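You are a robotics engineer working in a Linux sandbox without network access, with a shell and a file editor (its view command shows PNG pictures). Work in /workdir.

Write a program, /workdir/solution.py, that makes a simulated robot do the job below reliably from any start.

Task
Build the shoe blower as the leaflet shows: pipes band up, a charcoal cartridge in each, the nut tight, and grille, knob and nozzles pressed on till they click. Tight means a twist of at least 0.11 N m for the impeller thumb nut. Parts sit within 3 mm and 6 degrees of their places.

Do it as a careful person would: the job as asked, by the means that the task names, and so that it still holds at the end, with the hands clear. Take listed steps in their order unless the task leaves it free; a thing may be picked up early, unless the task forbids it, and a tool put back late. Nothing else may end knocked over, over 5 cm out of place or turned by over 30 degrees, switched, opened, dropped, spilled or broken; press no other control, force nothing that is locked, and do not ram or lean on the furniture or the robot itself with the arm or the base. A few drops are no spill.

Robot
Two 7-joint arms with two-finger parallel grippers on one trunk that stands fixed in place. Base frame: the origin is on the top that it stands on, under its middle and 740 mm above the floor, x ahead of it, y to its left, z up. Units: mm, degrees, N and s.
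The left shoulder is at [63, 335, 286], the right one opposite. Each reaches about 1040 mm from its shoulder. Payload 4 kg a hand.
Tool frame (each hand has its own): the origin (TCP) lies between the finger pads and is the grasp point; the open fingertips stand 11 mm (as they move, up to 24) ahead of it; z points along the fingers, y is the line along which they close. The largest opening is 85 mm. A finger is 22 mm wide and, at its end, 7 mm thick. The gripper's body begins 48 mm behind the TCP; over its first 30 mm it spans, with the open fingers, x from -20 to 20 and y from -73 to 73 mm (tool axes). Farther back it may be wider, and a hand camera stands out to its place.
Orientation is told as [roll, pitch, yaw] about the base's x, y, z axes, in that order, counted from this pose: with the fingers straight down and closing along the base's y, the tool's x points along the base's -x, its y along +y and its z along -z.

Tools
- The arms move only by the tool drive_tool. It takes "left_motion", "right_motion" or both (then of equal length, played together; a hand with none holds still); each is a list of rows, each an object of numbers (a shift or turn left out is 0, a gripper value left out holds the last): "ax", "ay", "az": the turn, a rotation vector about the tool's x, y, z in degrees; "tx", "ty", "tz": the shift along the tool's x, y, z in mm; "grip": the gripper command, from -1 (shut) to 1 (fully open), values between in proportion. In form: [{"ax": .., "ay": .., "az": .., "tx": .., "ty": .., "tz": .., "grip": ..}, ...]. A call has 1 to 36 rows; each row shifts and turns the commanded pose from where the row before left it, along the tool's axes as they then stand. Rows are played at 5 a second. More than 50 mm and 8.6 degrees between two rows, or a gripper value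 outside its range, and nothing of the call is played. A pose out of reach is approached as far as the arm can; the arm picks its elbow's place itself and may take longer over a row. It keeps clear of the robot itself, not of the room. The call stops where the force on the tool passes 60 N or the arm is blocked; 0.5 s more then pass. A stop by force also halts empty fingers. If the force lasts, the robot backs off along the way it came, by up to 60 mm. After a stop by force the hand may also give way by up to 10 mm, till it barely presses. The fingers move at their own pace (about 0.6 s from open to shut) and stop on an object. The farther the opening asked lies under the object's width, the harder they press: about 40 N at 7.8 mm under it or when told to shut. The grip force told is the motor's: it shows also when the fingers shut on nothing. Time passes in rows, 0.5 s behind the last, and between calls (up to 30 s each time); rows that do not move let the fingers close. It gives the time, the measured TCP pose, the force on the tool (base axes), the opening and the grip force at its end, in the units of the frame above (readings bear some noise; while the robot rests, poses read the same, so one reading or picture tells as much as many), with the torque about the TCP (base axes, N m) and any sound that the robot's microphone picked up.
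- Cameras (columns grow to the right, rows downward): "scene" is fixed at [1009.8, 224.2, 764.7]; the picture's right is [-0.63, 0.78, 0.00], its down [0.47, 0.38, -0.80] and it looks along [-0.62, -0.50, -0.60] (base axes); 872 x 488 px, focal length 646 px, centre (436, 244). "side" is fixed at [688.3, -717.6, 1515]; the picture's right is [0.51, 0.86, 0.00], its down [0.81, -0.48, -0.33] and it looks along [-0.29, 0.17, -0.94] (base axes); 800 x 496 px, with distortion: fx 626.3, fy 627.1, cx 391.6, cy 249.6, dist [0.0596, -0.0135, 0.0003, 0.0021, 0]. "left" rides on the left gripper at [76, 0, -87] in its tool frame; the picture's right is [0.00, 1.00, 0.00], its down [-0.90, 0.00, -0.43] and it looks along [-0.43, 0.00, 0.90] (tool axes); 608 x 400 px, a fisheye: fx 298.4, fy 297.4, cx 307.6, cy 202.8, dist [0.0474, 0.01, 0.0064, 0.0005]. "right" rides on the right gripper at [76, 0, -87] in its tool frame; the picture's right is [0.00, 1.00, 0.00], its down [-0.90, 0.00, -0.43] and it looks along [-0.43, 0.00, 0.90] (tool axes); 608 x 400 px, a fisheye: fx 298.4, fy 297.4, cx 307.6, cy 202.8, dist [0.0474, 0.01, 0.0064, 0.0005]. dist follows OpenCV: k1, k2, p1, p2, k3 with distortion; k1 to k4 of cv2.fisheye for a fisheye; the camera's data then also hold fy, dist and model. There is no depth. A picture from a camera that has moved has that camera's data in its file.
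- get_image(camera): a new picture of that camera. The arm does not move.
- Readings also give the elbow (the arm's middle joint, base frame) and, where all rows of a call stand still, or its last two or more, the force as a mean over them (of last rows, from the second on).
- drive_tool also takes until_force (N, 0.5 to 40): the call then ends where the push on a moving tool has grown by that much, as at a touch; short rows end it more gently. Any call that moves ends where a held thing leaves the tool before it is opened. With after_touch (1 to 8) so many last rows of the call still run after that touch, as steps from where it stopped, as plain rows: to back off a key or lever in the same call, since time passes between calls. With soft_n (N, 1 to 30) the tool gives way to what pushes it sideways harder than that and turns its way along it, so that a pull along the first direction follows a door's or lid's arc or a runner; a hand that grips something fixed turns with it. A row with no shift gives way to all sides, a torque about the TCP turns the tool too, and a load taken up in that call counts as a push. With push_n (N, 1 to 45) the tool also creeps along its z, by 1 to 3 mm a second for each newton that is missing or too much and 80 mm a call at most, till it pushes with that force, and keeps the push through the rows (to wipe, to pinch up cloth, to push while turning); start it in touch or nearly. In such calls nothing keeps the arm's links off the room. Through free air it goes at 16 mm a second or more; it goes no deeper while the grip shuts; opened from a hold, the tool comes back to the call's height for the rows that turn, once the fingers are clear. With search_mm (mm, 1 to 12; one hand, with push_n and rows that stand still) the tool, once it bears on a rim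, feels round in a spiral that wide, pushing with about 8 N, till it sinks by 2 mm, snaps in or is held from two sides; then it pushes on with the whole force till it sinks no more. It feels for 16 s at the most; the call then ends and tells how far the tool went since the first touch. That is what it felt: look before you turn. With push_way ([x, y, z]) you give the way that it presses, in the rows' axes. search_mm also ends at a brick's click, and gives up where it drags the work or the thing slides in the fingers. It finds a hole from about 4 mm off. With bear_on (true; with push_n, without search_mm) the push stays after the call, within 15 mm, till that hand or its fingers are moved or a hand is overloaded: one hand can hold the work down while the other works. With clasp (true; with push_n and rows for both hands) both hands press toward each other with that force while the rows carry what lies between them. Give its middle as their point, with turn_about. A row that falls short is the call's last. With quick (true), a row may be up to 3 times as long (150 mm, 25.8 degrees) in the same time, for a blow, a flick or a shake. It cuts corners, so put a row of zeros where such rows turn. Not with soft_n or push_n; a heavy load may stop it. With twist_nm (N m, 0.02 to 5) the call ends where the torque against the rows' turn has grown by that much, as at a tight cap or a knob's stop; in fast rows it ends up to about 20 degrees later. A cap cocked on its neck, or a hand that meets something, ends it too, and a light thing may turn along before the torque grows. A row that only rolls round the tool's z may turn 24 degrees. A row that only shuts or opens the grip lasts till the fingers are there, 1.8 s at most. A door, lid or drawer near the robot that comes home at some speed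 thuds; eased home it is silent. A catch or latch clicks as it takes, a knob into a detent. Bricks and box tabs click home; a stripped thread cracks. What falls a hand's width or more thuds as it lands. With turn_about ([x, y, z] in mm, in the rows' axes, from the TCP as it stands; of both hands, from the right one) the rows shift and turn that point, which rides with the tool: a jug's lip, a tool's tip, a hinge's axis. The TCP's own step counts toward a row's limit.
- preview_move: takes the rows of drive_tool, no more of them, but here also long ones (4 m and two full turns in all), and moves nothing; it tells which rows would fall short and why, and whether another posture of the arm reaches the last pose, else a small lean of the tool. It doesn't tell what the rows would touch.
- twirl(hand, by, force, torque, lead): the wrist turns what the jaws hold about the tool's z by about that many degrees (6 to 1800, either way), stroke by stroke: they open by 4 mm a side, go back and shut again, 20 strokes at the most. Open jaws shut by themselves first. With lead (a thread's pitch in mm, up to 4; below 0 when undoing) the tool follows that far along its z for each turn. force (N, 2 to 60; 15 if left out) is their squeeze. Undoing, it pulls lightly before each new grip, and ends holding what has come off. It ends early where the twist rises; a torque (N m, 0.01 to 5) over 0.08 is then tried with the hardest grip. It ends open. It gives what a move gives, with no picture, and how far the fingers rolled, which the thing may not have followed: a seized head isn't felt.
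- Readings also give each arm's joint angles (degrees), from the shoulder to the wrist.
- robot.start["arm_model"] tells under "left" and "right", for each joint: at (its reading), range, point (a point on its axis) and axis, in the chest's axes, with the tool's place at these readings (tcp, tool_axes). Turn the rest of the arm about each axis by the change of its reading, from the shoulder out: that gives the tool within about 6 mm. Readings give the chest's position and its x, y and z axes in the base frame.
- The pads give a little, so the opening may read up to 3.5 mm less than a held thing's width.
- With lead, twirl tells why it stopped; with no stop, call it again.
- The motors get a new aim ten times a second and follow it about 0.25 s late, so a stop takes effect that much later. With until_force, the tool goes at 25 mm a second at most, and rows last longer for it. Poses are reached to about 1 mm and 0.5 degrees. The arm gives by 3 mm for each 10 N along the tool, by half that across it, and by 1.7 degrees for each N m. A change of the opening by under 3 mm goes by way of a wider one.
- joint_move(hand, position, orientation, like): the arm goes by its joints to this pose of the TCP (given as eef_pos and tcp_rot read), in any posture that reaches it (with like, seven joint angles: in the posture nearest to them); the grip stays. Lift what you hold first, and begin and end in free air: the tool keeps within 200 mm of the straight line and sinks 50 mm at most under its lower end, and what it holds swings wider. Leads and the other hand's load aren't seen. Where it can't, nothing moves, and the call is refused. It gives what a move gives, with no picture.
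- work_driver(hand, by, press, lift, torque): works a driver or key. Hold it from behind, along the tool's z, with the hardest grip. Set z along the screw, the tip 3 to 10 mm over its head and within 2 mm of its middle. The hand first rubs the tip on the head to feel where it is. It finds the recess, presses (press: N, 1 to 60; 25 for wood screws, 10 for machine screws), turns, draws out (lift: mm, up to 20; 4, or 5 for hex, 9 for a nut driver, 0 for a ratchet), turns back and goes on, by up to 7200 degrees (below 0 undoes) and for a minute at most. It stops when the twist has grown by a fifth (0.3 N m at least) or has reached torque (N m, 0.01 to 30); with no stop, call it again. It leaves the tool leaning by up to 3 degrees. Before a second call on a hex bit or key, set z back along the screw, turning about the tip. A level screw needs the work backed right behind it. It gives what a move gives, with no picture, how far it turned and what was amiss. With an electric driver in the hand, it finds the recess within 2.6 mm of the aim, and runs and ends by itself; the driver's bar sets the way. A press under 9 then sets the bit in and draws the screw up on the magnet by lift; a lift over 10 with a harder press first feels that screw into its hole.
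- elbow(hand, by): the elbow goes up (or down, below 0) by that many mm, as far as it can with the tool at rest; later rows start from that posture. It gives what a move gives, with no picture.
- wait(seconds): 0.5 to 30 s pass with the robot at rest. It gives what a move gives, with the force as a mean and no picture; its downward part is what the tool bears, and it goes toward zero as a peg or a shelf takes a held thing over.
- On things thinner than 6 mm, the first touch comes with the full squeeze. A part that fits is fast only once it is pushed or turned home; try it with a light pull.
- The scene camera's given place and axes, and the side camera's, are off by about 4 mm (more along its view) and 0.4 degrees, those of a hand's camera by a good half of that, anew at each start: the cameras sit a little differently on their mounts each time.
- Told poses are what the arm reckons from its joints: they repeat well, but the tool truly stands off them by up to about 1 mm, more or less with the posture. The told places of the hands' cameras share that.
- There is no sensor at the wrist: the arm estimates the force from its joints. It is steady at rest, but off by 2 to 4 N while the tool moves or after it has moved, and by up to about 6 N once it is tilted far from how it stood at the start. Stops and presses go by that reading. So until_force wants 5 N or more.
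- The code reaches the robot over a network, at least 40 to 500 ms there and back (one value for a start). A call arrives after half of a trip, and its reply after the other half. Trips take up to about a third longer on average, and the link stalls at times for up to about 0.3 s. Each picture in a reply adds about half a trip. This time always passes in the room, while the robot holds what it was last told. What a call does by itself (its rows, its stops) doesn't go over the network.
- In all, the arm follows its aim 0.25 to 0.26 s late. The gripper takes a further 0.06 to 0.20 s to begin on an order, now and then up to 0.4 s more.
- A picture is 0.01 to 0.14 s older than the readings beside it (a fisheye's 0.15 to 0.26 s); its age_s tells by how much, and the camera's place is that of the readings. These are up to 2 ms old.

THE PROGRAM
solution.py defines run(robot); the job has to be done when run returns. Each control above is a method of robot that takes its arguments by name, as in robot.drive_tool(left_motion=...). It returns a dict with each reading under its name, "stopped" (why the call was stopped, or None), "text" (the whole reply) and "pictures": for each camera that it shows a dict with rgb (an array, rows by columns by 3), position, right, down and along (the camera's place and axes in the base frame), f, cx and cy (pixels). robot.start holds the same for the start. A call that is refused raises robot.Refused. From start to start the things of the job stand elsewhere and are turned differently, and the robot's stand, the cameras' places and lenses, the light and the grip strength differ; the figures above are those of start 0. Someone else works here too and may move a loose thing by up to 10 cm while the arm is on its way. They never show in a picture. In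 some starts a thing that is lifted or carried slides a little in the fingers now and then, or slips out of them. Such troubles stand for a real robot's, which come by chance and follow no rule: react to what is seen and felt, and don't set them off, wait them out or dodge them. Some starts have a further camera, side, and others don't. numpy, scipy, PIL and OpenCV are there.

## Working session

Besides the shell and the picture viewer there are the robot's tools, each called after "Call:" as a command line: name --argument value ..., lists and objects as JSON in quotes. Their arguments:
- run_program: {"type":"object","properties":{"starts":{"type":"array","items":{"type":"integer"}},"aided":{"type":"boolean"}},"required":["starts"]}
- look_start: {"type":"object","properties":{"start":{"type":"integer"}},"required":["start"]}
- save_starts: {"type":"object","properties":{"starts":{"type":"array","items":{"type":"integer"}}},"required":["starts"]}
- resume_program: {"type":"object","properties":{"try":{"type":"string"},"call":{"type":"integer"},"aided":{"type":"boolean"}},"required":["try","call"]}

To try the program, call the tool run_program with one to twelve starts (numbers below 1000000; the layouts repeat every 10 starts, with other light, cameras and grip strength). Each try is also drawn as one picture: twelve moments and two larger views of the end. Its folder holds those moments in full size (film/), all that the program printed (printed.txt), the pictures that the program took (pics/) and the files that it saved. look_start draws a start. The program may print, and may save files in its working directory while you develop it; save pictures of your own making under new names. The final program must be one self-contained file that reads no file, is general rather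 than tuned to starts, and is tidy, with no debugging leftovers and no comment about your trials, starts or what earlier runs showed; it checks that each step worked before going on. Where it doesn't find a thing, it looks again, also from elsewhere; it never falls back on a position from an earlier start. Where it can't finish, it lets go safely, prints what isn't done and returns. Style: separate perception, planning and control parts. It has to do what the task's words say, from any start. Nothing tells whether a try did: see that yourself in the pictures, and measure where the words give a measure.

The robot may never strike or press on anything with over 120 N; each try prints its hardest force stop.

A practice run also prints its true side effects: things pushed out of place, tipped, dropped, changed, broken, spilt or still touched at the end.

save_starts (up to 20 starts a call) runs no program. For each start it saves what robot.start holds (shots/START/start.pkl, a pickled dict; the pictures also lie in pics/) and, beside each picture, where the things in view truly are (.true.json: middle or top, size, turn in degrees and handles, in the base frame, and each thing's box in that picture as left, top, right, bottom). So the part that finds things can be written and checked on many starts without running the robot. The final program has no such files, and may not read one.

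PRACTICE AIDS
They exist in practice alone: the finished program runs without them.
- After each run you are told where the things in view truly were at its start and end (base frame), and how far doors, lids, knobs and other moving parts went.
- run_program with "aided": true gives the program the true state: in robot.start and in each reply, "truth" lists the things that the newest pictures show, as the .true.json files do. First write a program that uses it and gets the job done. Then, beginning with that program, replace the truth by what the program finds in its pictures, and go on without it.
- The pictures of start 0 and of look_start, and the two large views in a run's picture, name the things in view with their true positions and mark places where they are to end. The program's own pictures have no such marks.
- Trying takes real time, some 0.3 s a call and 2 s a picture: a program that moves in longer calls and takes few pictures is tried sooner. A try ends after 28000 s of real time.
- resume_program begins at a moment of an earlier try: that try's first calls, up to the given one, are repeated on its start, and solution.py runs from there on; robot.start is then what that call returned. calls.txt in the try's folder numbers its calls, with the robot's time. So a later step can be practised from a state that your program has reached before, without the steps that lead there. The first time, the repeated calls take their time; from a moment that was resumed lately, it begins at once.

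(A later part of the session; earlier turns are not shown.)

```bash
cd /workdir && cat src/20_perception.py
```

```text
# --------------------------------------------------------------- Perception

def ramp(x, low, high):
    return np.clip((x - low) / (high - low), 0.0, 1.0)


def circle(count):
    return toward(np.arange(count) * 360.0 / count)


class View:
    """One picture of a hand's fisheye camera, with the camera's geometry."""

    def __init__(self, picture, mount, wood):
        self.rgb, self.wood = picture["rgb"], wood
        self.focal = np.array([picture["f"], picture["fy"]])
        self.centre = np.array([picture["cx"], picture["cy"]])
        self.dist = np.array(picture["dist"])
        self.told_at = np.array(picture["position"], float)
        axes = np.column_stack([picture[name] for name in ("right", "down", "along")])
        self.told_axes = Rotation.from_matrix(axes).as_matrix()
        self.remount(mount)
        self.free = np.zeros(self.rgb.shape[:2], np.uint8)
        self.free[4:-4, 4:-4] = 1

    def remount(self, mount):
        """Corrects the told place of the camera by a shift and a turn in its own axes."""
        self.at = self.told_at + self.told_axes @ mount[:3]
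        self.axes = self.told_axes @ Rotation.from_rotvec(mount[3:], degrees=True).as_matrix()

    def _stretch(self, angle):
        return 1.0 + sum(k * angle ** (2 * n + 2) for n, k in enumerate(self.dist))

    def project(self, points):
        seen = (points - self.at) @ self.axes
        side = np.hypot(seen[..., 0], seen[..., 1]) + 1e-9
        angle = np.arctan2(side, seen[..., 2])
        return seen[..., :2] * (angle * self._stretch(angle) / side)[..., None] * self.focal + self.centre

    def lift(self, pixels, z):
        """Where the rays of these pixels come down to the height z."""
        flat = (pixels - self.centre) / self.focal
        side = angle = np.linalg.norm(flat, axis=-1) + 1e-9
        for _ in range(6):
            angle = side / self._stretch(angle)
        rays = np.column_stack([flat * (np.sin(angle) / side)[:, None], np.cos(angle)]) @ self.axes.T
        return self.at + rays * ((z - self.at[2]) / np.minimum(rays[:, 2], -1e-3))[:, None]

    def hide(self, points, margin=3):
        """Takes the outline round these points out of use."""
        hull = cv2.convexHull(np.clip(self.project(points), -2000, 2000).astype(np.int32))
        cv2.fillConvexPoly(self.free, hull, 0)
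        cv2.polylines(self.free, [hull], True, 0, 2 * margin)

    def hide_hand(self, at, axes, opening):
        for corners in gripper_shapes(opening):
            self.hide(at + corners @ axes.T)

    def read(self, image, points):
        """The image's values at these points, nan where it does not show them."""
        u, v = np.moveaxis(np.rint(self.project(points)).astype(int), -1, 0)
        u, v = np.clip(u, 0, image.shape[1] - 1), np.clip(v, 0, image.shape[0] - 1)
        return np.where(self.free[v, u] > 0, image[v, u], np.nan)

    @cached_property
    def tones(self):
        """Logarithms of red over green, of blue over green and of green."""
        logs = np.log(cv2.GaussianBlur(self.rgb.astype(np.float32), (0, 0), 0.7) + 3)
        return np.dstack([logs[..., 0] - logs[..., 1], logs[..., 2] - logs[..., 1], logs[..., 1]])

    @cached_property
    def colours(self):
        """How far each pixel has each colour, judged against the table's wood."""
        red, blue, light = np.moveaxis(self.tones - self.wood, -1, 0)
        maps = {"red": ramp(red, 0.1, 0.22),
                "yellow": ramp(-blue, 0.2, 0.32) * ramp(light, 0.1, 0.3),
                "teal": ramp(-red, 0.33, 0.45) * ramp(-blue, -0.5, -0.4) * ramp(-self.tones[..., 0], 0.08, 0.16)}
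        plain = 1 - np.max(list(maps.values()), axis=0)
        maps["grey"] = plain * np.maximum(ramp(2.06 * blue - 1.76 * red, 0.5, 0.8), ramp(-light, 0.8, 1.1))
        maps["dark"] = maps["grey"] * (1 - ramp(light, 0.15, 0.35))
        maps["pale"] = maps["grey"] * ramp(light, 0.0, 0.2)
        maps["wood"] = plain - maps["grey"]
        return maps

    @cached_property
    def grain(self):
        return np.abs(cv2.Laplacian(self.tones[..., 2].copy(), cv2.CV_32F))

    @cached_property
    def slopes(self):
        """The picture's slopes to the right and downward, raised where it is dark."""
        smooth = cv2.GaussianBlur(self.rgb.astype(np.float32), (0, 0), 0.7)
        gain = np.sqrt(138 / (cv2.GaussianBlur(smooth.mean(-1), (0, 0), 6) + 10))[..., None]
        return [cv2.Scharr(smooth, cv2.CV_32F, dx, 1 - dx, scale=1 / 32) * gain for dx in (1, 0)]

    def edge_strength(self, pixels, normals, signs):
        """Strength of the edges across the normals, for pixels given as edges by samples by 2."""
        grid = pixels.astype(np.float32)
        du, dv = (cv2.remap(slope, grid, None, cv2.INTER_CUBIC) for slope in self.slopes)
        across = du * normals[:, None, :1] + dv * normals[:, None, 1:]
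        signs = signs[:, None]
        return np.where(signs == 0, np.sqrt((across ** 2).mean(-1)), signs * across.mean(-1))


def wood_tone(views):
    """The table's colour, from the brown pixels around the robot's foot."""
    grid = np.stack(np.meshgrid(np.arange(0, 450, 6.0), np.arange(-600, 600, 6.0), 0.0), -1).reshape(-1, 3)
    tones = np.vstack([np.column_stack([view.read(view.tones[..., k], grid) for k in range(3)])
                       for view in views])
    brown = tones[tones[:, 0] - tones[:, 1] > 0.3]
    if len(brown) < 200:
        raise Trouble("the table is not in view")
    return np.median(brown, axis=0)


def share(values, unseen=0.0):
    """Mean over the last axis, with a given value for what is not seen."""
    return np.where(np.isnan(values), unseen, values).mean(-1)


def blocked(eye, points, columns):
    """Which of the points are hidden from the eye by upright cylinders."""
    hidden = np.zeros(len(points), bool)
    rays = eye - points
    for x, y, radius, bottom, top in columns:
        first, last = (np.clip((z - points[:, 2]) / rays[:, 2], 0, 1) for z in (bottom, top))
        offset = (x, y) - points[:, :2]
        nearest = (offset * rays[:, :2]).sum(1) / ((rays[:, :2] ** 2).sum(1) + 1e-9)
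        miss = offset - np.clip(nearest, first, last)[:, None] * rays[:, :2]
        hidden |= (last > first + 1e-3) & (np.linalg.norm(miss, axis=1) < radius + 1.5)
    return hidden


# An outline is an array of edge samples in a thing's own frame. Each row holds
# the point, the tangent, the outward normal and the sign of the step in brightness.

def edge_rows(points, tangents, normals, sign):
    return np.column_stack([points, np.broadcast_to(tangents, points.shape),
                            np.broadcast_to(normals, points.shape), np.full(len(points), sign)])


def ring_edge(xy, radius, z, sign):
    normals = circle(int(np.clip(3 * radius, 16, 60)))
    return edge_rows(point(xy, z) + radius * normals, np.cross(UP, normals), normals, sign)


def facing(edge, eye):
    """Which samples have their outer side toward the eye."""
    return ((eye - edge[:, :3]) * edge[:, 6:9]).sum(1) > 0


def part_outline(kind, eye, sunk=0.0, narrowed=1.0):
    """The edges that a part shows to an eye: its contour, its rims and its bands, above the height sunk."""
    normals, profile = circle(int(np.clip(4 * kind.radius, 48, 80))), np.array(kind.profile)
    slants = np.arctan2(profile[:, 0] - (normals @ eye)[:, None], eye[2] - profile[:, 1])
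    radii, heights = profile[slants.argmax(1)].T
    edges = [edge_rows(radii[:, None] * normals + heights[:, None] * UP, np.cross(UP, normals), normals, 0)]
    edges += [ring_edge((0, 0), radius, kind.height - depth, sign) for radius, depth, sign in kind.rims]
    for z, sign in kind.bands:
        band = ring_edge((0, 0), kind.radius, z, sign)
        edges.append(band[facing(band, eye - 15 * band[:, 6:9])])
    edges = np.vstack(edges)
    edges[:, [1, 4]] *= narrowed
    return edges[edges[:, 2] >= sunk]


def base_outline(columns, eye):
    """The edges that the base shows to an eye; columns are the parts mounted on it."""
    ring = ring_edge(FAN, RING_RADIUS, RING_Z, 1)
    ring_foot = ring_edge(FAN, RING_RADIUS, DECK_Z + 0.3, 1)
    edges = [ring[~facing(ring, eye)], ring_foot[facing(ring_foot, eye)],
             ring_edge(FAN, 24.75, DECK_Z + 0.3, 1)]
    for axis in (0, 1):
        for side in (-1, 1):
            normal, tangent = side * np.eye(3)[axis], np.eye(3)[1 - axis]
            along = np.arange(8 - DECK_HALF[1 - axis], DECK_HALF[1 - axis] - 8, 4.0)
            points = normal * (DECK_HALF[axis] - 1.0) + along[:, None] * tangent + (DECK_Z - 2.5) * UP
            edge = edge_rows(points, tangent, normal, -1)
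            edges.append(edge[~facing(edge, eye - 10 * normal)])
    edges = np.vstack(edges)
    edges = [edges[~blocked(eye, edges[:, :3], [(*xy, SOCKET_RADIUS, DECK_Z, SOCKET_Z) for xy in SOCKETS])]]
    for xy in SOCKETS:
        hole = ring_edge(xy, 12.3, DECK_Z, 1)
        mouth = hole[:, :3] + (eye - hole[:, :3]) * (SOCKET_Z - DECK_Z) / (eye[2] - DECK_Z)
        edges += [hole[np.linalg.norm(mouth[:, :2] - xy, axis=1) < SOCKET_BORE - 1.5],
                  ring_edge(xy, SOCKET_BORE, SOCKET_Z, 1)]
    edges = np.vstack(edges)
    return edges[~blocked(eye, edges[:, :3], columns)]


@dataclass
class Fit:
    at: np.ndarray
    axes: np.ndarray
    mount: np.ndarray
    support: float       # share of the outline in view that lies on an edge
    seen: float          # share of the outline that is in view

    @property
    def as_base(self):
        return Base(point(self.at, 0), bearing(self.axes[:, 0]))


def trace(view, outline, at, axes, reach):
    """Looks for an outline's edges within reach pixels of where they are due."""
    points, tangents, normals = at + outline[:, :3] @ axes.T, outline[:, 3:6] @ axes.T, outline[:, 6:9] @ axes.T
    shown = ~np.isnan(view.read(view.free, points))
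    outline, points, tangents, normals = outline[shown], points[shown], tangents[shown], normals[shown]
    if len(points) == 0:
        return np.zeros((0, 3)), np.zeros((0, 2)), np.zeros((0, 2)), 0
    pixels = view.project(points)
    across = (view.project(points + 0.2 * tangents) - pixels)[:, ::-1] * (1, -1)
    across /= np.linalg.norm(across, axis=1, keepdims=True) + 1e-12
    across *= np.sign((across * (view.project(points + 0.2 * normals) - pixels)).sum(1))[:, None]
    steps = np.arange(-reach - 0.5, reach + 0.51, 0.5)
    strength = view.edge_strength(pixels[:, None] + steps[:, None] * across[:, None], across, outline[:, 9])
    before, here, after = strength[:, :-2], strength[:, 1:-1], strength[:, 2:]
    peaks = np.where((here >= before) & (here > after), here, 0)
    row, best = np.arange(len(points)), (peaks * (1 - 0.5 * (steps[1:-1] / reach) ** 2)).argmax(1)
    a, b, c = before[row, best], here[row, best], after[row, best]
    shift = steps[1:-1][best] + 0.25 * (a - c) / np.minimum(a - 2 * b + c, -1e-6)
    found = peaks[row, best] > 3.0
    return outline[found, :3], (pixels + shift[:, None] * across)[found], across[found], len(points)


def fit(views, outline_of, at, axes, spread, reaches, mount=None):
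    """Fits a thing's pose to its edges in the views, and the camera's mount too if one is given.

    spread tells how far it may be shifted along each of its axes and turned about each; 0 fixes that.
    """
    spread = np.r_[spread, np.zeros(6) if mount is None else (3, 3, 3, 0.3, 0.3, 0.3)]
    state, loose = np.r_[np.zeros(6), np.zeros(6) if mount is None else mount], np.flatnonzero(spread)

    def posed(values):
        return at + axes @ values[:3], axes @ turn("xyz", values[3:6])

    def misfit(values):
        (origin, frame), errors = posed(values), []
        for view, (points, pixels, across, _) in zip(views, traces):
            if mount is not None:
                view.remount(values[6:])
            errors.append(((view.project(origin + points @ frame.T) - pixels) * across).sum(1))
        return np.concatenate(errors)

    for reach in reaches:
        origin, frame = posed(state)
        outlines = [outline_of((view.at - origin) @ frame) for view in views]
        traces = [trace(view, outline, origin, frame, reach) for view, outline in zip(views, outlines)]
        for _ in range(3):
            errors = misfit(state)
            slopes = np.column_stack([(misfit(state + 1e-3 * np.eye(12)[k]) - errors) / 1e-3 for k in loose])
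            weights = 1 / (1 + (errors / (0.25 * reach)) ** 2) ** 2
            prior = 1 / spread[loose] ** 2
            state[loose] -= np.linalg.solve(slopes.T @ (slopes * weights[:, None]) + np.diag(prior),
                                            slopes.T @ (weights * errors) + prior * state[loose])
        errors = misfit(state)
    shown = sum(count for *_, count in traces)
    return Fit(*posed(state), state[6:], (np.abs(errors) < 0.7).sum() / max(shown, 1),
               shown / max(sum(map(len, outlines)), 1))


def top_face(kind, feet):
    """Points all over the tops of parts that stand at these places."""
    return (feet[:, None] + (0.6 * kind.shoulder + 0.4 * kind.height) * UP
            + np.vstack([radius * circle(16) for radius in kind.face]))


def colour_match(view, kind, feet):
    """How well the colours on and around each of these places suit a part that stands there."""
    around, own, faces = circle(16), view.colours[kind.colour], top_face(kind, feet)
    face, tops = share(view.read(own, faces)), faces.mean(1, keepdims=True)
    margin = 2.0 + 0.008 * np.linalg.norm(view.at - tops, axis=2, keepdims=True)
    nearer = (view.at - feet) @ around.T > kind.radius + margin[..., 0]
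    outside = np.where(nearer[..., None], feet[:, None], tops) + (kind.radius + margin) * around
    on_wood = share(view.read(view.colours["wood"], outside), 0.3)
    way = (view.at - feet) * (1, 1, 0)
    distance = np.linalg.norm(way, axis=1)
    overhead = distance - kind.radius < 0.25 * (view.at[2] - tops[:, 0, 2])

    def wall(image, heights):
        return view.read(image, (feet + kind.radius * way / distance[:, None])[:, None] + np.outer(heights, UP))

    if kind is PIPE:
        band = share(wall(view.colours["teal"], np.linspace(106, 110, 5)))
        body = share(wall(own, (30, 50, 70, 90, 100, 122)), 0.7)
        return face * np.where(overhead, np.maximum(ramp(on_wood, 0.2, 0.6), band), ramp(band, 0, 0.5) * body)
    if kind is CARTRIDGE:
        light = np.nan_to_num(wall(view.tones[..., 2], (34.5, 36, 37.5, 22)))
        face = face * np.where(overhead, 0.8, ramp(light[:, :3].max(1) - light[:, 3], 0.3, 0.6))
    if kind is NOZZLE:
        face = face * (1 - ramp(np.median(np.nan_to_num(view.read(view.grain, faces)), axis=1), 0.045, 0.09))
    return face * (1 - share(view.read(own, outside), 0.3)) * ramp(on_wood, 0.15, 0.55)


def strongest(view, outline_of, at, axes, shifts, tilts=(0.0,)):
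    """Of these shifts along a thing's axes and tilts about its y, the pose with the strongest edges."""
    outline = outline_of((view.at - at) @ axes)
    points = at + outline[:, :3] @ axes.T
    across = view.project(points + outline[:, 6:9] @ axes.T) - view.project(points)
    across /= np.linalg.norm(across, axis=1, keepdims=True) + 1e-12
    waist, poses = outline[:, 2].mean() * UP, []
    shifts = np.array(list(product(*shifts)), float) @ axes.T
    for tilt in tilts:
        frame = axes @ turn("y", tilt)
        feet = at + (axes - frame) @ waist + shifts
        points = feet + (outline[:, :3] @ frame.T)[:, None]
        strength = view.edge_strength(view.project(points), across, outline[:, 9])
        scores = np.nansum(np.sqrt(np.clip(strength, 0, 25)) * view.read(view.free, points), axis=0)
        poses.append((scores.max(), feet[scores.argmax()], frame))
    return max(poses, key=lambda pose: pose[0])[1:]


def measure_part(view, kind, at, reach, sunk=0.0):
    """Fits an upright part that stands within reach of this foot."""
    outline, steps = partial(part_outline, kind, sunk=sunk), np.linspace(-reach, reach, 15)
    at, axes = strongest(view, outline, at, np.eye(3), (steps, steps, [0]))
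    return fit([view], outline, at, axes, (10, 10, 0.3, 0, 0, 0), (2.5, 1.5, 1.5))


def measure_held(view, kind, at, axes, opening, slid=False):
    """Fits a held part, whose y lies along the fingers' closing. One that slid may be lower and tilted too."""
    outline = partial(part_outline, kind, narrowed=opening / (2 * kind.radius) if kind.squash else 1.0)
    if slid:
        shifts, tilts, spread = (np.arange(-12, 12, 0.6), [0], np.arange(-16, 8, 1.5)), range(-24, 25, 2), 5.0
    else:
        shifts, tilts, spread = (np.arange(-2.4, 2.5, 0.3), np.arange(-1.5, 1.6, 0.3), [0]), [0], 0.3
    at, axes = strongest(view, outline, at, axes, shifts, tilts)
    return fit([view], outline, at, axes, (5, 2, spread, 0, spread, 0), (2.5, 1.5, 1.5))


class Hold:
    """A part in the fingers, followed from picture to picture."""

    def __init__(self, kind, view, foot, heading, opening):
        self.kind, self.origin, self.opening = kind, foot, opening
        found = measure_held(view, kind, foot, turn("z", heading), opening)
        self._keep(view, found)
        self.support = found.support

    def _keep(self, view, found):
        self.foot, self.axes = found.at, found.axes
        self.in_view = (found.at - view.at) @ view.axes, view.axes.T @ found.axes

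    @property
    def tilt(self):
        """How far its top leans toward the camera's side."""
        return -np.degrees(np.arcsin(self.axes[2, 0]))

    def track(self, view):
        """Finds the part in a new view, and then takes it out of that view."""
        self.foot, self.axes = view.at + view.axes @ self.in_view[0], view.axes @ self.in_view[1]
        firm = measure_held(view, self.kind, self.foot, self.axes, self.opening)
        if np.linalg.norm(firm.at - self.foot) > 0.4 or firm.support < 0.7 * self.support:
            slid = measure_held(view, self.kind, self.foot, self.axes, self.opening, slid=True)
            best = slid if slid.support > firm.support + 0.12 else firm
            if best.support > 0.7 * self.support:
                self._keep(view, best)
        rim = self.kind.radius * circle(24)
        view.hide(self.foot + np.vstack([rim, rim + self.kind.height * UP]) @ self.axes.T)


def find_kind(view, kind):
    """The parts of one kind that a view shows upright, as they are laid out."""
    rows, columns = np.nonzero(view.free[::2, ::2])
    feet = view.lift(2.0 * np.column_stack([columns, rows]), kind.foot + kind.shoulder) - kind.shoulder * UP
    drop = view.at[2] - kind.foot - kind.height
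    feet = feet[np.linalg.norm((feet - view.at)[:, :2], axis=1) < 1.3 * drop]
    probes = feet[:, None] + kind.shoulder * UP + kind.face[-1] * circle(6)
    feet = feet[share(view.read(view.colours[kind.colour], probes)) > 0.55]
    scores = colour_match(view, kind, feet)
    parts = []
    for _ in range(12):
        if len(feet) == 0 or scores.max() < 0.45:
            break
        at, score = feet[scores.argmax()], scores.max()
        scores = scores * (np.linalg.norm(feet - at, axis=1) > kind.radius)
        found = measure_part(view, kind, at, 4.5)
        if found.support > 0.35 and found.seen > 0.7:
            parts.append(Part(kind, point(found.at, kind.foot), 2 * score * min(found.support + 0.3, 1) - 1))
    return parts


def find_parts(view, base, columns):
    """The upright parts that a view shows beside the base; each spot goes to the kind that suits it best."""
    kept = []
    for part in sorted((p for kind in KINDS for p in find_kind(view, kind)), key=lambda p: -p.score):
        top = part.at + part.kind.shoulder * UP
        sight = np.linspace(top, view.at, 100)
        covered = blocked(view.at, np.array([top, top + 3 * UP]), columns + [p.column for p in kept]).any()
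        if part.score > 0 and not covered and base.distance(sight).min() > 0 and base.distance(part.at) > 5:
            kept.append(part)
    return kept


def search_base(view):
    """The likeliest place of the base in a view: a pale oblong with a dark fan on it."""
    cell, half = 3.0, 260
    steps = cell * np.arange(-half, half + 1)
    grid = np.stack(np.meshgrid(view.at[0] + steps, view.at[1] + steps, 0.0), -1)[:, :, 0]
    pale = view.read(view.colours["pale"], grid + DECK_Z * UP)
    clear = np.fmax(1 - pale, 1 - view.read(view.colours["pale"], grid))
    maps = [np.nan_to_num(2 * layer - 1).astype(np.float32) for layer in (pale, clear, 1 - pale)]
    corners = np.array([(1, 1), (-1, 1), (-1, -1), (1, -1), (1, 1)])

    def border(grow):
        ends = corners * (DECK_HALF + grow)
        return np.vstack([np.linspace(a, b, int(gap(a, b) / 16), endpoint=False) for a, b in zip(ends, ends[1:])])

    probes = [np.vstack([border(-6), np.add(FAN, 43 * circle(16)[:, :2])]), border(5),
              FAN + np.vstack([18 * circle(8), 31 * circle(8)])[:, :2]]
    span = half - 62
    window = slice(half - span, half + span + 1)
    best, best_score = None, -np.inf
    for yaw in np.arange(0, 360, 3.0):
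        score = np.zeros((2 * span + 1,) * 2, np.float32)
        for layer, spots, weight in zip(maps, probes, (1.0, 1.0, 0.5)):
            for dx, dy in np.rint(spots @ turn("z", yaw)[:2, :2].T / cell).astype(int):
                score += layer[window.start + dy:window.stop + dy,
                               window.start + dx:window.stop + dx] * (weight / len(spots))
        if score.max() > best_score:
            row, column = np.unravel_index(score.argmax(), score.shape)
            best, best_score = Base(grid[window, window][row, column], yaw), score.max()
    return best


def measure_base(view, base, columns):
    """Fits the base, which stands near this place and carries these columns."""
    outline, steps = partial(base_outline, columns), np.arange(-15, 15.1, 1.5)
    at, axes = strongest(view, outline, base.at, turn("z", base.yaw), (steps, steps, [0]))
    return fit([view], outline, at, axes, (50, 50, 0.5, 0, 0, 20), (7.0, 4.0, 2.0, 1.5))


def measure_mount(views, base):
    """Fits the bare base and the camera's mount to views from all round."""
    apparent = [measure_base(view, base, []) for view in views]
    middle = point(np.mean([seen.at for seen in apparent], axis=0), 0)
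    shift = np.mean([point(middle - seen.at, 0) @ view.axes for view, seen in zip(views, apparent)], axis=0)
    return fit(views, partial(base_outline, []), middle, apparent[0].axes, (50, 50, 0.5, 0, 0, 20),
               (7.0, 4.0, 2.0, 1.5), np.r_[shift, 0, 0, 0])


@dataclass
class Bench:
    """What is known of the things on the table."""
    base: Base = None
    loose: list = field(default_factory=list)
    pegs: list = field(default_factory=list)      # columns of the rack's bare pegs
    done: list = field(default_factory=list)      # the steps that are done

    @property
    def mounted(self):
        """Columns of the mounted parts, in the base's own frame."""
        return [Part(kind, point(spot, NUT_HOME if kind is NUT else kind.seat)).column for kind, spot in self.done]

    @property
    def fixtures(self):
        """Columns of all that stands on the base."""
        own = self.mounted + [(*xy, SOCKET_RADIUS, DECK_Z, SOCKET_Z) for xy in SOCKETS]
        own += [(*FAN, RING_RADIUS, DECK_Z, RING_Z), (*FAN, 3, DECK_Z, SHAFT_Z), (*TIMER, 3, DECK_Z, KNOB.mouth)]
        return [(*self.base.place((x, y))[:2], *rest) for x, y, *rest in own]

    @property
    def columns(self):
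        return self.fixtures + self.pegs + [part.column for part in self.loose]

    @property
    def tallest(self):
        return max([PIPE.foot + PIPE.height] + [top for *_, top in self.mounted])

    def known(self, kind):
        return [part for part in self.loose if part.kind is kind]

    def lacks(self, kind):
        """How many more parts of this kind the remaining steps need than are known."""
        return sum(step[0] is kind and step not in self.done for step in STEPS) - len(self.known(kind))

    def forget(self, kind, at):
        self.loose = [part for part in self.loose if part.kind is not kind or gap(part.at, at) > kind.radius]

    def note(self, view):
        """Brings the loose parts up to date with a view, and returns those that it shows."""
        self.loose = [part for part in self.loose
                      if share(view.read(view.colours["wood"], top_face(part.kind, part.at[None])))[0] < 0.6]
        seen = find_parts(view, self.base, self.fixtures)
        for new in seen:
            for old in self.loose:
                if gap(old.at, new.at) < 0.8 * (old.kind.radius + new.kind.radius):
                    if old.kind is new.kind:
                        old.score, new.score = 0, min(old.score + new.score, 2)
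                    else:
                        old.score, new.score = old.score - new.score, new.score - old.score
            self.loose = [part for part in self.loose + [new] if part.score > 0]
        return seen
```

```bash
cd /workdir && cat src/30_planning.py src/40_control.py
```

```text
# ----------------------------------------------------------------- Planning

WRIST_BEHIND = 309.5             # from the TCP back to the wrist
WRIST_SPAN = (252.0, 722.0)      # how near to the shoulder and how far from it the wrist gets
POLE = [(0, 0, 75, 0, 120), (0, 0, 35, 0, 1000)]
LEANS = (0, 8, -8, 16, -16, 24, -24)
OPEN = 85.0

# Where the hand looks at the table from: distance and bearing from the shoulder, and height.
LOOKOUTS = [(400, 0, 330), (400, -55, 330), (400, 50, 330), (260, 50, 330), (550, 25, 300), (550, -25, 300),
            (260, -45, 330), (420, 72, 330), (560, 55, 300), (560, -60, 300), (640, 0, 270)]


@dataclass(frozen=True)
class Pose:
    """A pose of the TCP in which the fingers close along a level line."""
    at: np.ndarray
    heading: float       # bearing of the camera's side, counted on through full turns
    lean: float = 0.0    # of the wrist toward the camera's side

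    @property
    def axes(self):
        return turn("z", self.heading) @ np.diag([1.0, -1.0, -1.0]) @ turn("y", -self.lean)

    def shifted(self, by):
        return replace(self, at=self.at + by)

    def raised(self, z):
        return replace(self, at=point(self.at, max(z, self.at[2])))


@dataclass(frozen=True)
class Reach:
    """Where an arm gets to from its shoulder."""
    shoulder: np.ndarray

    def outward(self, at):
        return bearing(at - self.shoulder)

    def pose(self, distance, outward, z, roll=0.0):
        return Pose(point(self.shoulder + distance * toward(outward), z), outward + roll)

    def allows(self, pose):
        span = np.linalg.norm(pose.at - WRIST_BEHIND * pose.axes[:, 2] - self.shoulder)
        return WRIST_SPAN[0] < span < WRIST_SPAN[1]

    def way(self, start, goal, swing=False):
        """Poses from start to goal, a row apart: straight, or in a swing round the shoulder."""
        def spread(pose):
            xy = (gap(pose.at, self.shoulder), self.outward(pose.at)) if swing else pose.at[:2]
            return np.array([*xy, pose.at[2], pose.heading, pose.lean])

        def gather(a, b, z, heading, lean):
            return Pose(self.pose(a, b, z).at if swing else np.array([a, b, z]), heading, lean)

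        first, last = spread(start), spread(goal)
        moved = (last - first)[:3] * (1, np.radians(max(first[0], last[0])) if swing else 1, 1)
        count = max(np.linalg.norm(moved) / 35, np.linalg.norm((last - first)[3:]) / 7.5, 1)
        return [gather(*values) for values in np.linspace(first, last, int(np.ceil(count)) + 1)[1:]]


def hand_points(opening):
    """Points all over the gripper, its camera and the wrist, in the tool frame."""
    boxes = [((40, 100), (-25, 25), (-120, -70)), ((0, 82), (-48, 48), (-200, -140)),
             ((-42, 42), (-42, 42), (-260, -78))]
    shapes = gripper_shapes(opening) + [np.array(list(product(*box))) for box in boxes]
    return np.vstack([np.linspace(a, b, 5) for corners in shapes for a, b in combinations(corners, 2)])


def clearance(points, columns, base):
    """The least distance from the points to the columns and to the base."""
    x, y, radius, _, top = np.array(columns, float).T
    beside = np.hypot(points[:, :1] - x, points[:, 1:2] - y) - radius
    over = points[:, 2:] - top
    return min(np.hypot(np.maximum(beside, 0), np.maximum(over, 0)).min(), base.distance(points).min())


def grasp_pose(kind, foot, heading, lean):
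    """The pose in which the fingers hold an upright part that has its foot here."""
    angle = np.radians(lean)
    drop = tip_ahead(2 * kind.radius - kind.squash) * np.cos(angle) + 11 * abs(np.sin(angle))
    waist = (kind.tips + min(kind.shoulder, kind.tips + 36)) / 2
    z = kind.tips + drop
    return Pose(foot + z * UP + (z - waist) * np.tan(angle) * toward(heading), heading, lean)


def loose_opening(kind):
    """The opening with which the fingers pass a part on both sides."""
    return 2 * kind.radius + 14


def travel_height(bench, kind=None):
    """The height of the TCP at which the hand, with a part of this kind in it, clears everything."""
    return bench.tallest + 50 + (kind.tips if kind else 0)


def best_pose(reach, bench, kind, foot, lean):
    """The best pose with this lean to hold a part that has its foot here, after its merit."""
    others = [column for column in bench.columns if gap(column, foot) > 5] + POLE
    points, rated = hand_points(loose_opening(kind)), [(-np.inf, None)]
    for roll in range(-150, 151, 10):
        pose = grasp_pose(kind, foot, reach.outward(foot) + roll, lean)
        if reach.allows(pose) and reach.allows(pose.raised(travel_height(bench, kind))):
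            room = clearance(pose.at + points @ pose.axes.T, others, bench.base)
            rated.append((min(room, 12) + 3 * min(room - 4, 0) - abs(roll) / 40 - abs(lean) / 8, pose))
    return max(rated, key=lambda entry: entry[0])


def plan_grasp(reach, bench, parts, spot):
    """Chooses one of these parts, and a grasp with whose lean it can also be brought to its spot on the base."""
    kind, rated = parts[0].kind, []
    for lean in LEANS:
        placing, _ = best_pose(reach, bench, kind, bench.base.place(spot, kind.seat), lean)
        for part in parts:
            picking, pose = best_pose(reach, bench, kind, part.at, lean)
            rated.append((picking + placing + 5 * min(part.score, 1), part, pose))
    merit, part, pose = max(rated, key=lambda entry: entry[0])
    if merit == -np.inf:
        raise Trouble(f"the {kind.name} or its place is out of reach")
    return part, pose


def carrying_pose(hold, now, foot, heading):
    """The pose that stands the held part upright with its foot here, given the pose of its last picture."""
    pose = Pose(foot, heading, now.lean - hold.tilt)
    return pose.shifted(pose.axes @ now.axes.T @ (now.at - hold.foot))


# ------------------------------------------------------------------ Control

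class Dropped(Trouble):
    """The part has left the fingers."""


class Arm:
    """One arm with its gripper. Every move starts from the measured pose."""

    def __init__(self, robot, side):
        self.robot, self.side, self.reading = robot, side, robot.start
        first, second = robot.start["arm_model"][side]["point"][:2]
        shoulder = point(first, second[2]) @ np.array(robot.start["chest axes"])
        self.reach = Reach(robot.start["chest position"] + shoulder)
        self.sounds = []

    def read(self, name):
        return self.reading[f"{self.side}_{name}"]

    @property
    def at(self):
        return np.array(self.read("eef_pos"), float)

    @property
    def axes(self):
        return turn("xyz", self.read("tcp_rot")) @ np.diag([-1.0, 1.0, -1.0])

    @property
    def pose(self):
        wound = self.reach.outward(self.at) + self.read("joint angles")[6]
        heading = wound + wrap(bearing(self.axes[:, 0]) - wound)
        return Pose(self.at, heading, -np.degrees(np.arcsin(self.axes[2, 0])))

    def call(self, control, **arguments):
        """Runs one of the robot's controls and tells why it was stopped, if it was."""
        self.reading = control(**arguments)
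        self.sounds.append(str(self.reading.get("heard") or ""))
        stopped = self.reading["stopped"]
        if stopped and "left the tool" in stopped:
            raise Dropped("it slipped out of the fingers")
        return stopped

    def play(self, rows, **options):
        return self.call(self.robot.drive_tool, **{f"{self.side}_motion": rows}, **options)

    def follow(self, poses, opening=None):
        """Goes through these poses in free air and comes to rest."""
        at, axes, rows = self.at, self.axes, []
        for pose in poses + poses[-1:]:
            turned = Rotation.from_matrix(axes.T @ pose.axes).as_rotvec(degrees=True)
            rows.append(dict(zip(("tx", "ty", "tz", "ax", "ay", "az"),
                                 map(float, [*(pose.at - at) @ axes, *turned]))))
            at, axes = pose.at, pose.axes
        if opening is not None:
            rows[0]["grip"] = opening / 42.5 - 1
        for first in range(0, len(rows), 36):
            if stopped := self.play(rows[first:first + 36]):
                raise Trouble(f"the arm was {stopped}")

    def move(self, goal, opening=None):
        self.follow(self.reach.way(self.pose, goal), opening)

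    def travel(self, goal, height, opening=None):
        """Goes to the goal by way of this height."""
        start, way = self.pose, self.reach.way
        up, over = start.raised(height), goal.raised(height)
        self.follow(way(start, up) + way(up, over, swing=True) + way(over, goal), opening)

    def shift(self, by, step=10.0, force=None):
        """Shifts the tool without turning it. With a force, tells whether a touch ended the move."""
        count = int(np.clip(np.ceil(np.linalg.norm(by) / step), 1, 35))
        rows = [dict(zip(("tx", "ty", "tz"), map(float, by @ self.axes / count)))] * count
        stopped = self.play(rows + [{}], **({"until_force": force} if force else {}))
        if stopped and not (force and "as much as was asked" in stopped):
            raise Trouble(f"the arm was {stopped}")
        return bool(stopped)

    def grip(self, opening):
        self.play([{"grip": opening / 42.5 - 1}])
```

```bash
cd /workdir && cat src/50_job.py dev/spy.py dev/ev.py dev/ov.py dev/sum.py dev/seg.sh
```

```text
# ------------------------------------------------------------------ The job

TOUCH = 9.0                      # the push that counts as a touch
PRESSES = (15.0, 22.0, 30.0)     # the pushes that are tried in turn on a part that has to click
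NUDGES = [np.zeros(3), np.zeros(3), *(0.9 * circle(4)), *(1.7 * circle(6))]
MATES = {CARTRIDGE: PIPE, NOZZLE: CARTRIDGE}


class BaseMoved(Trouble):
    """The base is no longer where it was."""


class Builder:
    """Carries out the leaflet's steps with the right arm and its camera."""

    def __init__(self, robot):
        self.robot, self.arm, self.bench = robot, Arm(robot, "right"), Bench()
        self.reach, self.mount, self.wood, self.hold = self.arm.reach, np.zeros(6), None, None

    # Looking

    def look(self):
        view = View(self.robot.get_image(camera="right")["pictures"]["right"], self.mount, self.wood)
        view.hide_hand(self.arm.at, self.arm.axes, self.arm.read("opening"))
        if self.wood is None:
            self.wood = view.wood = wood_tone([view])
        if self.hold:
            self.hold.track(view)
        return view

    def look_from(self, pose):
        if self.hold:
            self.arm.travel(pose, travel_height(self.bench, self.hold.kind))
        else:
            self.arm.travel(pose, travel_height(self.bench), OPEN)
        return self.look()

    def lookouts(self, near=None):
        """Poses to look at the table from, first from both sides of a given place."""
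        poses = [self.reach.pose(*place) for place in LOOKOUTS]
        if near is not None:
            distance = np.clip(gap(near, self.reach.shoulder), 220, 600)
            poses[:0] = [self.reach.pose(distance, self.reach.outward(near), 270, roll) for roll in (0, 130)]
        return [pose.raised(travel_height(self.bench, self.hold and self.hold.kind)) for pose in poses]

    def find_base(self):
        for pose in self.lookouts(self.bench.base and self.bench.base.at):
            view = self.look_from(pose)
            found = measure_base(view, search_base(view), self.bench.mounted)
            if found.support > 0.6 and found.seen > 0.55:
                self.bench.base = found.as_base
                return
        raise Trouble("the base was not found")

    def check_base(self, view):
        found = measure_base(view, self.bench.base, self.bench.mounted)
        if found.support < 0.65:
            raise BaseMoved("the base has been moved")
        self.bench.base = found.as_base

    def calibrate(self):
        """Finds the base, and from views of it from four sides how the camera sits on its mount."""
        for _ in range(4):
            self.find_base()
            middle = self.bench.base.at
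            views = [self.look_from(Pose(point(middle, 200), self.reach.outward(middle) + roll))
                     for roll in (-135, -45, 45, 135)]
            found = measure_mount(views, self.bench.base)
            if found.support > 0.8:
                self.bench.base, self.mount, self.wood = found.as_base, found.mount, wood_tone(views)
                return
        raise Trouble("the base was not seen clearly")

    def survey(self, kinds, near=None):
        """Looks around until enough parts of these kinds are known."""
        for pose in self.lookouts(near):
            if all(self.bench.lacks(kind) <= 0 for kind in kinds):
                return
            self.bench.note(self.look_from(pose))

    # Picking up

    def approach(self, kind, spot):
        """Brings the open fingers just over a part of this kind; returns the grasp."""
        top, near = kind.foot + kind.height, self.arm.at
        for _ in range(8):
            if not self.bench.known(kind):
                self.survey([kind], near)
            if not self.bench.known(kind):
                break
            part, first = plan_grasp(self.reach, self.bench, self.bench.known(kind), spot)
            near, seen = part.at, self.bench.note(self.look_from(first.raised(top + 80)))
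            same = [other for other in seen if other.kind is kind and gap(other.at, near) < 15]
            if not same:
                self.bench.forget(kind, near)
                continue
            part, grasp = plan_grasp(self.reach, self.bench, same, spot)
            turned = np.abs(grasp.axes - first.axes).max() > 0.2
            self.arm.travel(grasp.raised(top + 36), travel_height(self.bench) * turned, loose_opening(kind))
            found = measure_part(self.look(), kind, part.at, 4.5)
            if found.support > 0.45:
                return point(found.at, kind.foot), grasp.shifted(point(found.at - part.at, 0))
        raise Trouble(f"no {kind.name} was found")

    def fetch(self, kind, spot):
        foot, grasp = self.approach(kind, spot)
        if gap(grasp.at, self.arm.at) > 0.8:
            self.arm.shift(point(grasp.at - self.arm.at, 0))
        if self.arm.shift(grasp.at - self.arm.at, step=5, force=TOUCH):
            raise Trouble(f"the fingers met something beside the {kind.name}")
        width = 2 * kind.radius - kind.squash
        self.arm.grip(width if kind.squash else 0)
        if abs(self.arm.read("opening") - width) > 4:
            raise Trouble(f"the fingers missed the {kind.name}")
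        self.hold = Hold(kind, self.look(), foot, self.arm.pose.heading, self.arm.read("opening"))
        self.bench.forget(kind, foot)
        if kind is PIPE:
            self.bench.pegs.append((*foot[:2], 11, 0, 55))
        self.arm.shift(55 * UP, step=10)
        self.look()

    def release(self):
        kind, self.hold = self.hold.kind, None
        self.arm.grip(loose_opening(kind))
        self.arm.shift((kind.height - kind.tips + 25) * UP, step=20)

    def back_out(self):
        """Takes the hand out of the work, and puts what it holds back where it came from."""
        if self.hold:
            hold, heading = self.hold, self.reach.outward(self.hold.origin)
            self.look_from(carrying_pose(hold, self.arm.pose, hold.origin + 55 * UP, heading))
            self.arm.shift(point(hold.origin - hold.foot, 0))
            self.arm.shift((hold.origin[2] - hold.foot[2] - 2) * UP, step=5, force=TOUCH)
            self.release()
            self.bench.loose.append(Part(hold.kind, hold.origin))
        else:
            self.arm.grip(min(self.arm.read("opening") + 10, OPEN))
        self.find_base()

    # Putting in place

    def hover(self, spot):
        """Brings the held part over its spot; returns how far the mouth there stands off the spot."""
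        hold, kind = self.hold, self.hold.kind
        _, pose = best_pose(self.reach, self.bench, kind, self.bench.base.place(spot, kind.seat),
                            self.arm.pose.lean - hold.tilt)
        if pose is None:
            raise Trouble(f"the {kind.name} does not reach its place as it is held")
        foot = self.bench.base.place(spot, kind.mouth + 55) - 15 * toward(pose.heading)
        view = self.look_from(carrying_pose(hold, self.arm.pose, foot, pose.heading))
        self.check_base(view)
        if kind not in MATES:
            return np.zeros(3)
        mate = MATES[kind]
        due = self.bench.base.place(spot, mate.seat)
        found = measure_part(view, mate, due, 3, mate.height - 14)
        return point(found.at - due, 0) * (found.support > 0.5)

    def line_up(self, spot, offset):
        """Stands the held part upright just over the mouth of its mate; returns the level miss that is left."""
        hold = self.hold
        for corrections in range(5):
            goal = self.bench.base.place(spot, hold.kind.mouth + 7) + offset
            if abs(hold.tilt) > 1.5:
                self.arm.move(carrying_pose(hold, self.arm.pose, goal, self.arm.pose.heading))
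            elif gap(goal, hold.foot) > 0.3 + 0.2 * corrections or abs(goal[2] - hold.foot[2]) > 3:
                self.arm.shift(goal - hold.foot, step=15)
            else:
                break
            self.check_base(self.look())

    def lower(self, force):
        """Lowers the held part until it pushes with this force; returns how far it still is from home."""
        kind = self.hold.kind
        self.arm.shift((kind.seat - (0 if kind.squash else 10) - self.hold.foot[2]) * UP, step=2, force=force)
        self.look()
        return self.hold.foot[2] - kind.seat

    def insert(self, spot):
        kind, offset = self.hold.kind, self.hover(spot)
        for nudge in NUDGES:
            self.line_up(spot, offset + nudge)
            self.arm.sounds.clear()
            if self.lower(TOUCH) < (8 if kind.clicks else 2):
                break
            self.arm.shift((kind.mouth + 7 - self.hold.foot[2]) * UP)
            self.check_base(self.look())
        else:
            raise Trouble(f"the {kind.name} does not go in")
        for force in PRESSES:
            if kind.clicks and "snap" not in self.arm.sounds:
                self.lower(force)
        self.release()
        self.bench.done.append((kind, spot))
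        view = self.look()
        self.check_base(view)
        measure_part(view, kind, self.bench.base.place(spot, kind.seat) + offset, 3, kind.sunk)

    def tighten(self):
        """Turns the nut, which rests on the shaft, down until it is tight."""
        foot = self.bench.base.place(FAN, NUT.seat)
        grasp = grasp_pose(NUT, foot, self.arm.pose.heading, 0)
        self.arm.move(grasp.raised(grasp.at[2] + 20))
        self.arm.shift(grasp.at - self.arm.at, step=5, force=TOUCH)
        for _ in range(6):
            stopped = self.arm.call(self.robot.twirl, hand="right", by=1800, force=15, torque=NUT_TWIST, lead=NUT_PITCH)
            if stopped and "torque asked" in stopped:
                break
        self.arm.shift(35 * UP)
        view = self.look()
        self.check_base(view)
        measure_part(view, NUT, self.bench.base.place(FAN, NUT_HOME), 3)

    def do_step(self, kind, spot):
        remedy = None
        for _ in range(6):
            try:
                if remedy:
                    remedy()
                if (kind, spot) not in self.bench.done:
                    if not self.hold:
                        self.fetch(kind, spot)
                    self.insert(spot)
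                if kind is NUT:
                    self.tighten()
                return
            except BaseMoved:
                remedy = self.find_base
            except Dropped:
                self.hold, remedy = None, partial(self.survey, [kind], self.arm.at)
            except Trouble:
                remedy = self.back_out
        raise Trouble(f"the {kind.name} could not be put in place")

    def build(self):
        idle = Arm(self.robot, "left")
        idle.travel(idle.reach.pose(330, 25, 400, -90), 400)
        self.calibrate()
        self.survey(KINDS)
        for kind, spot in STEPS:
            self.do_step(kind, spot)
        self.arm.travel(self.lookouts()[0], travel_height(self.bench), OPEN)


def run(robot):
    Builder(robot).build()


# ---- development logging
import pickle as _pk, time as _tm, traceback as _tb, os as _os
np.set_printoptions(precision=2, suppress=True, linewidth=220)
_LOG = open('log.txt', 'w'); _S = dict(n=0, truth=[], b=None, quiet=0, t0=_tm.time())
def _log(*a): print(*a, file=_LOG, flush=True)
def _wrap(owner, name, after=None, before=None):
    g = globals()
    f = g[name] if owner is None else getattr(owner, name)
    def w(*a, **k):
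        if before: before(*a, **k)
        r = f(*a, **k)
        if after: after(r, *a, **k)
        return r
    if owner is None: g[name] = w
    else: setattr(owner, name, w)
def _nm(x):
    if isinstance(x, Kind): return x.name
    if isinstance(x, Part): return f'{x.kind.name}@{x.at[:2].round(0)}'
    if isinstance(x, Pose): return f'pose{x.at.round(0)}h{x.heading:.0f}l{x.lean:.0f}'
    if isinstance(x, View): return 'view'
    if isinstance(x, (list, tuple)) and x and isinstance(x[0], (Kind, Part, Pose)): return '[' + ','.join(map(_nm, x)) + ']'
    return str(x)
_call = Arm.call
def _acall(self, control, **k):
    try: return _call(self, control, **k)
    finally:
        r = self.reading; rows = k.get(f'{self.side}_motion'); p = self.pose
        what = (f'{len(rows)}rows' if rows else '') + ''.join(f' {a}={v}' for a, v in k.items() if 'motion' not in a and a != 'hand')
        extra = {a: v for a, v in r.items() if not a.startswith(('left', 'right', 'chest', 'stopped')) and a not in ('text', 'pictures', 'truth', 'clock', 'arm_model')}
        st = (r['stopped'] or '').split(';')[0].replace('(right hand)', '').replace('the force on the tool changed by as much as was asked', 'FORCE')
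        _log(f"    t{r['clock']:.0f} {what} -> {self.at} h{p.heading:.0f} l{p.lean:.1f} F{self.read('ft_force')} op{self.read('opening')}/{self.read('grasp_force')}", st, extra or '')
        if 'short' in r['text'] or 'reach' in r['text']: _log('    TEXT', [l for l in r['text'].split('\n') if 'short' in l or 'reach' in l])
Arm.call = _acall
class _Robot:
    def __init__(s, r): s.r = r
    def __getattr__(s, n): return getattr(s.r, n)
    def get_image(s, **k):
        r = s.r.get_image(**k); _S['n'] += 1; _S['truth'] = r.get('truth', []); b = _S['b']
        h = b.hold
        _pk.dump(dict(pic=r['pictures']['right'], at=b.arm.at, axes=b.arm.axes, op=b.arm.read('opening'), truth=_S['truth'], mount=b.mount, wood=b.wood,
                      base=b.bench.base and (b.bench.base.at, b.bench.base.yaw), mounted=b.bench.mounted,
                      hold=h and (h.kind.name, h.in_view, h.opening, h.support)), open(f"v{_S['n']:03d}.pkl", 'wb'))
        _log(f"  pic {_S['n']}")
        return r
def _fit(f): return f'{f.at} s{f.support:.2f} v{f.seen:.2f}'
def _true(at, r=25):
    ts = [t for t in _S['truth'] if gap(t['centre'], at) < r and t['name'] != 'blower base']
    return ' '.join(f"<{t['name'].split()[-1]} {t['centre'][:2]} z{t['foot_top_z'][0]} t{t['tilt']}>" for t in ts)
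def _q(d):
    def f(*a, **k): _S['quiet'] += d
    return f
_wrap(None, 'find_kind', before=_q(1), after=_q(-1))
_wrap(None, 'measure_part', lambda r, v, kind, at, *a: _S['quiet'] or _log('      part', kind.name, _fit(r), 'off', r.at - at, _true(at)))
_wrap(None, 'measure_held', lambda r, v, kind, at, axes, op, slid=False: _log('      held', 'SLID' if slid else '', _fit(r), 'off', (r.at - at) @ axes, f'tilt {-np.degrees(np.arcsin(r.axes[2, 0])):.1f}', _true(at)))
_wrap(None, 'measure_base', lambda r, v, b, c: _log('      base', _fit(r), f'yaw {r.as_base.yaw:.2f} off', r.at[:2] - b.at[:2]))
_wrap(None, 'measure_mount', lambda r, v, b: _log('      mount', _fit(r), r.mount))
_wrap(Bench, 'note', lambda r, s, v: _log('      note', *[f'{p.kind.name[:3]}({p.at[0]:.0f},{p.at[1]:.0f}){p.score:.1f}' for p in r], '| lacks', [k.name[:3] + str(s.lacks(k)) for k in KINDS if s.lacks(k)]))
_wrap(None, 'plan_grasp', lambda r, reach, *a: _log('      plan', _nm(r[0]), _nm(r[1]), f'roll {r[1].heading - reach.outward(r[1].at):.0f}'))
for _n, _f in list(vars(Builder).items()):
    if callable(_f) and _n not in ('look', 'look_from', 'lookouts', 'check_base', '__init__'):
        _wrap(Builder, _n, before=lambda s, *a, _n=_n, **k: _log(_n.upper(), *map(_nm, a)))
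_wrap(Builder, '__init__', before=lambda s, r: _S.update(b=s))
_ti = Trouble.__init__
Trouble.__init__ = lambda s, *a: (_log('!! TROUBLE', type(s).__name__, *a), _ti(s, *a))[1]
_run = run
def run(robot):
    try: _run(_Robot(robot))
    except Exception: _log(_tb.format_exc()); print(_tb.format_exc()[-150:])
    _log('END real', round(_tm.time() - _S['t0']), 'cpu', round(_tm.process_time()), 'pics', _S['n'])
import sys; sys.path[:0]=['/workdir/dev','/tmp']
from geo import pic_of, truth_of, glob, pickle, json
from sol_lib import *
import time
np.set_printoptions(precision=2,suppress=True,linewidth=200)
CAM=np.array([[0,-.9026,-.4305],[1,0,0],[0,-.4305,.9026]])  # camera axes (columns) in the tool frame
def view_of(png,mount=np.zeros(6),wood=None,opening=85):
    v=View(pic_of(png),mount,wood); axes=v.told_axes@CAM.T; at=v.told_at-axes@[76,0,-87]
    v.hide_hand(at,axes,opening); v.tool=(at,axes); return v
NAMES={'fan impeller':IMPELLER,'impeller thumb nut':NUT,'fan cowl':COWL,'filter pad':PAD,'intake grille':GRILLE,'timer knob':KNOB,'air pipe':PIPE,'charcoal cartridge':CARTRIDGE,'air nozzle':NOZZLE}
def draw(v,outline,at,axes=np.eye(3),im=None,scale=1,col=(255,0,255)):
    im=cv2.resize(v.rgb,None,fx=scale,fy=scale,interpolation=cv2.INTER_CUBIC) if im is None else im
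    for p in v.project(at+outline[:,:3]@axes.T): cv2.circle(im,tuple(int(round((k+.5)*scale-.5)) for k in p),0 if scale<3 else 1,col,-1)
    return im
def pk(run,n,mount=None):
    d=pickle.load(open(f'/workdir/runs/{run}/v{n:03d}.pkl','rb'))
    v=View(d['pic'],d['mount'] if mount is None else mount,d['wood']); v.hide_hand(d['at'],d['axes'],d['op']); v.d=d
    v.heading=bearing(d['axes'][:,0]); v.base=d['base'] and Base(*d['base']); return v
KIND={k.name:k for k in KINDS}
import sys; sys.path.insert(0,'/workdir/dev')
from ev import *
from PIL import Image
def tile(v,kind=None,f=None,op=None,crop=(190,150,430,380),sc=2,txt=''):
    im=cv2.resize(v.rgb,None,fx=sc,fy=sc,interpolation=cv2.INTER_CUBIC)
    im=(255*(im/255.)**0.6).astype(np.uint8)
    if f is not None:
        o=part_outline(kind,(v.at-f.at)@f.axes,narrowed=op/(2*kind.radius) if kind.squash and op else 1.0)
        o=o[~np.isnan(v.read(v.free,f.at+o[:,:3]@f.axes.T))]
        draw(v,o,f.at,f.axes,im,sc)
    im=im[crop[1]*sc:crop[3]*sc,crop[0]*sc:crop[2]*sc].copy(); cv2.putText(im,txt,(4,14),0,0.5,(255,0,255),1); return im
def sheet(T,cols=4,name='/tmp/m.png'):
    while len(T)%cols: T.append(0*T[0])
    Image.fromarray(np.vstack([np.hstack(T[i:i+cols]) for i in range(0,len(T),cols)])).save(name)
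import sys,re,glob
# one line per attempt: sum.py RUNGLOB [all]
for d in sorted(glob.glob('/workdir/runs/'+sys.argv[1])):
    L=open(d+'/log.txt').read().split('\n'); print('==',d.split('/')[-1],[l for l in L if l.startswith('END')],*[l.strip()[6:] for l in L if l.startswith('      mount')])
    cur='';pic=0;odd=False
    def flush():
        if cur and (odd or len(sys.argv)>2): print(cur)
    for i,l in enumerate(L):
        if l.startswith('  pic'): pic=int(l.split()[1])
        if l.startswith('DO_STEP'): flush(); cur='%s@%d:'%(l.split()[1][:4],pic); odd=False; n=0
        elif l.startswith('!!'): cur+=' !![%d %s]'%(pic,l[11:70]); odd=True
        elif l.startswith('      plan'): pl=re.search(r'l(-?\d+) roll (-?\d+)',l); 
        elif l.startswith('INSERT'): cur+=' L%s/r%s'%pl.groups()
        elif l.startswith('LOWER'):
            z=[x for x in L[i+1:i+5] if x.startswith('      held')]; n+=1
            cur+=' %s>%s%s'%(l.split()[1][:-2],re.search(r'(-?[\d.]+) *\] s',z[0])[1][:5] if z else '?','*' if 'snap' in L[i+1] else ''); odd|=n>1
        elif l.startswith('RELEASE'):
            z=[x for x in L[i+1:i+7] if x.startswith('      part')]
            if z:
                m=re.search(r's([\d.]+) v[\d.]+ off \[ *(\S+) +(\S+)',z[0]); g=(float(m[2])**2+float(m[3])**2)**.5; cur+=' chk s%s d%.1f'%(m[1],g); odd|=g>1.3 or float(m[1])<.55
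        elif 'fingers rolled' in l: cur+=' tw%s'%re.search(r"rolled': ([\d-]+)",l)[1]
        elif l.startswith('    TEXT') and 'left hand' not in l: cur+=' SHORT'; odd=True
    flush()
#!/bin/bash
# seg.sh RUN from_pic to_pic [width]
awk -v a=$2 -v b=$3 '/^  pic /{n=$2} n>=a && n<=b' /workdir/runs/$1/log.txt | sed 's/stopped in row/row/; s/until_force=/uf/; s/^ *//' | cut -c1-${4:-170}
```

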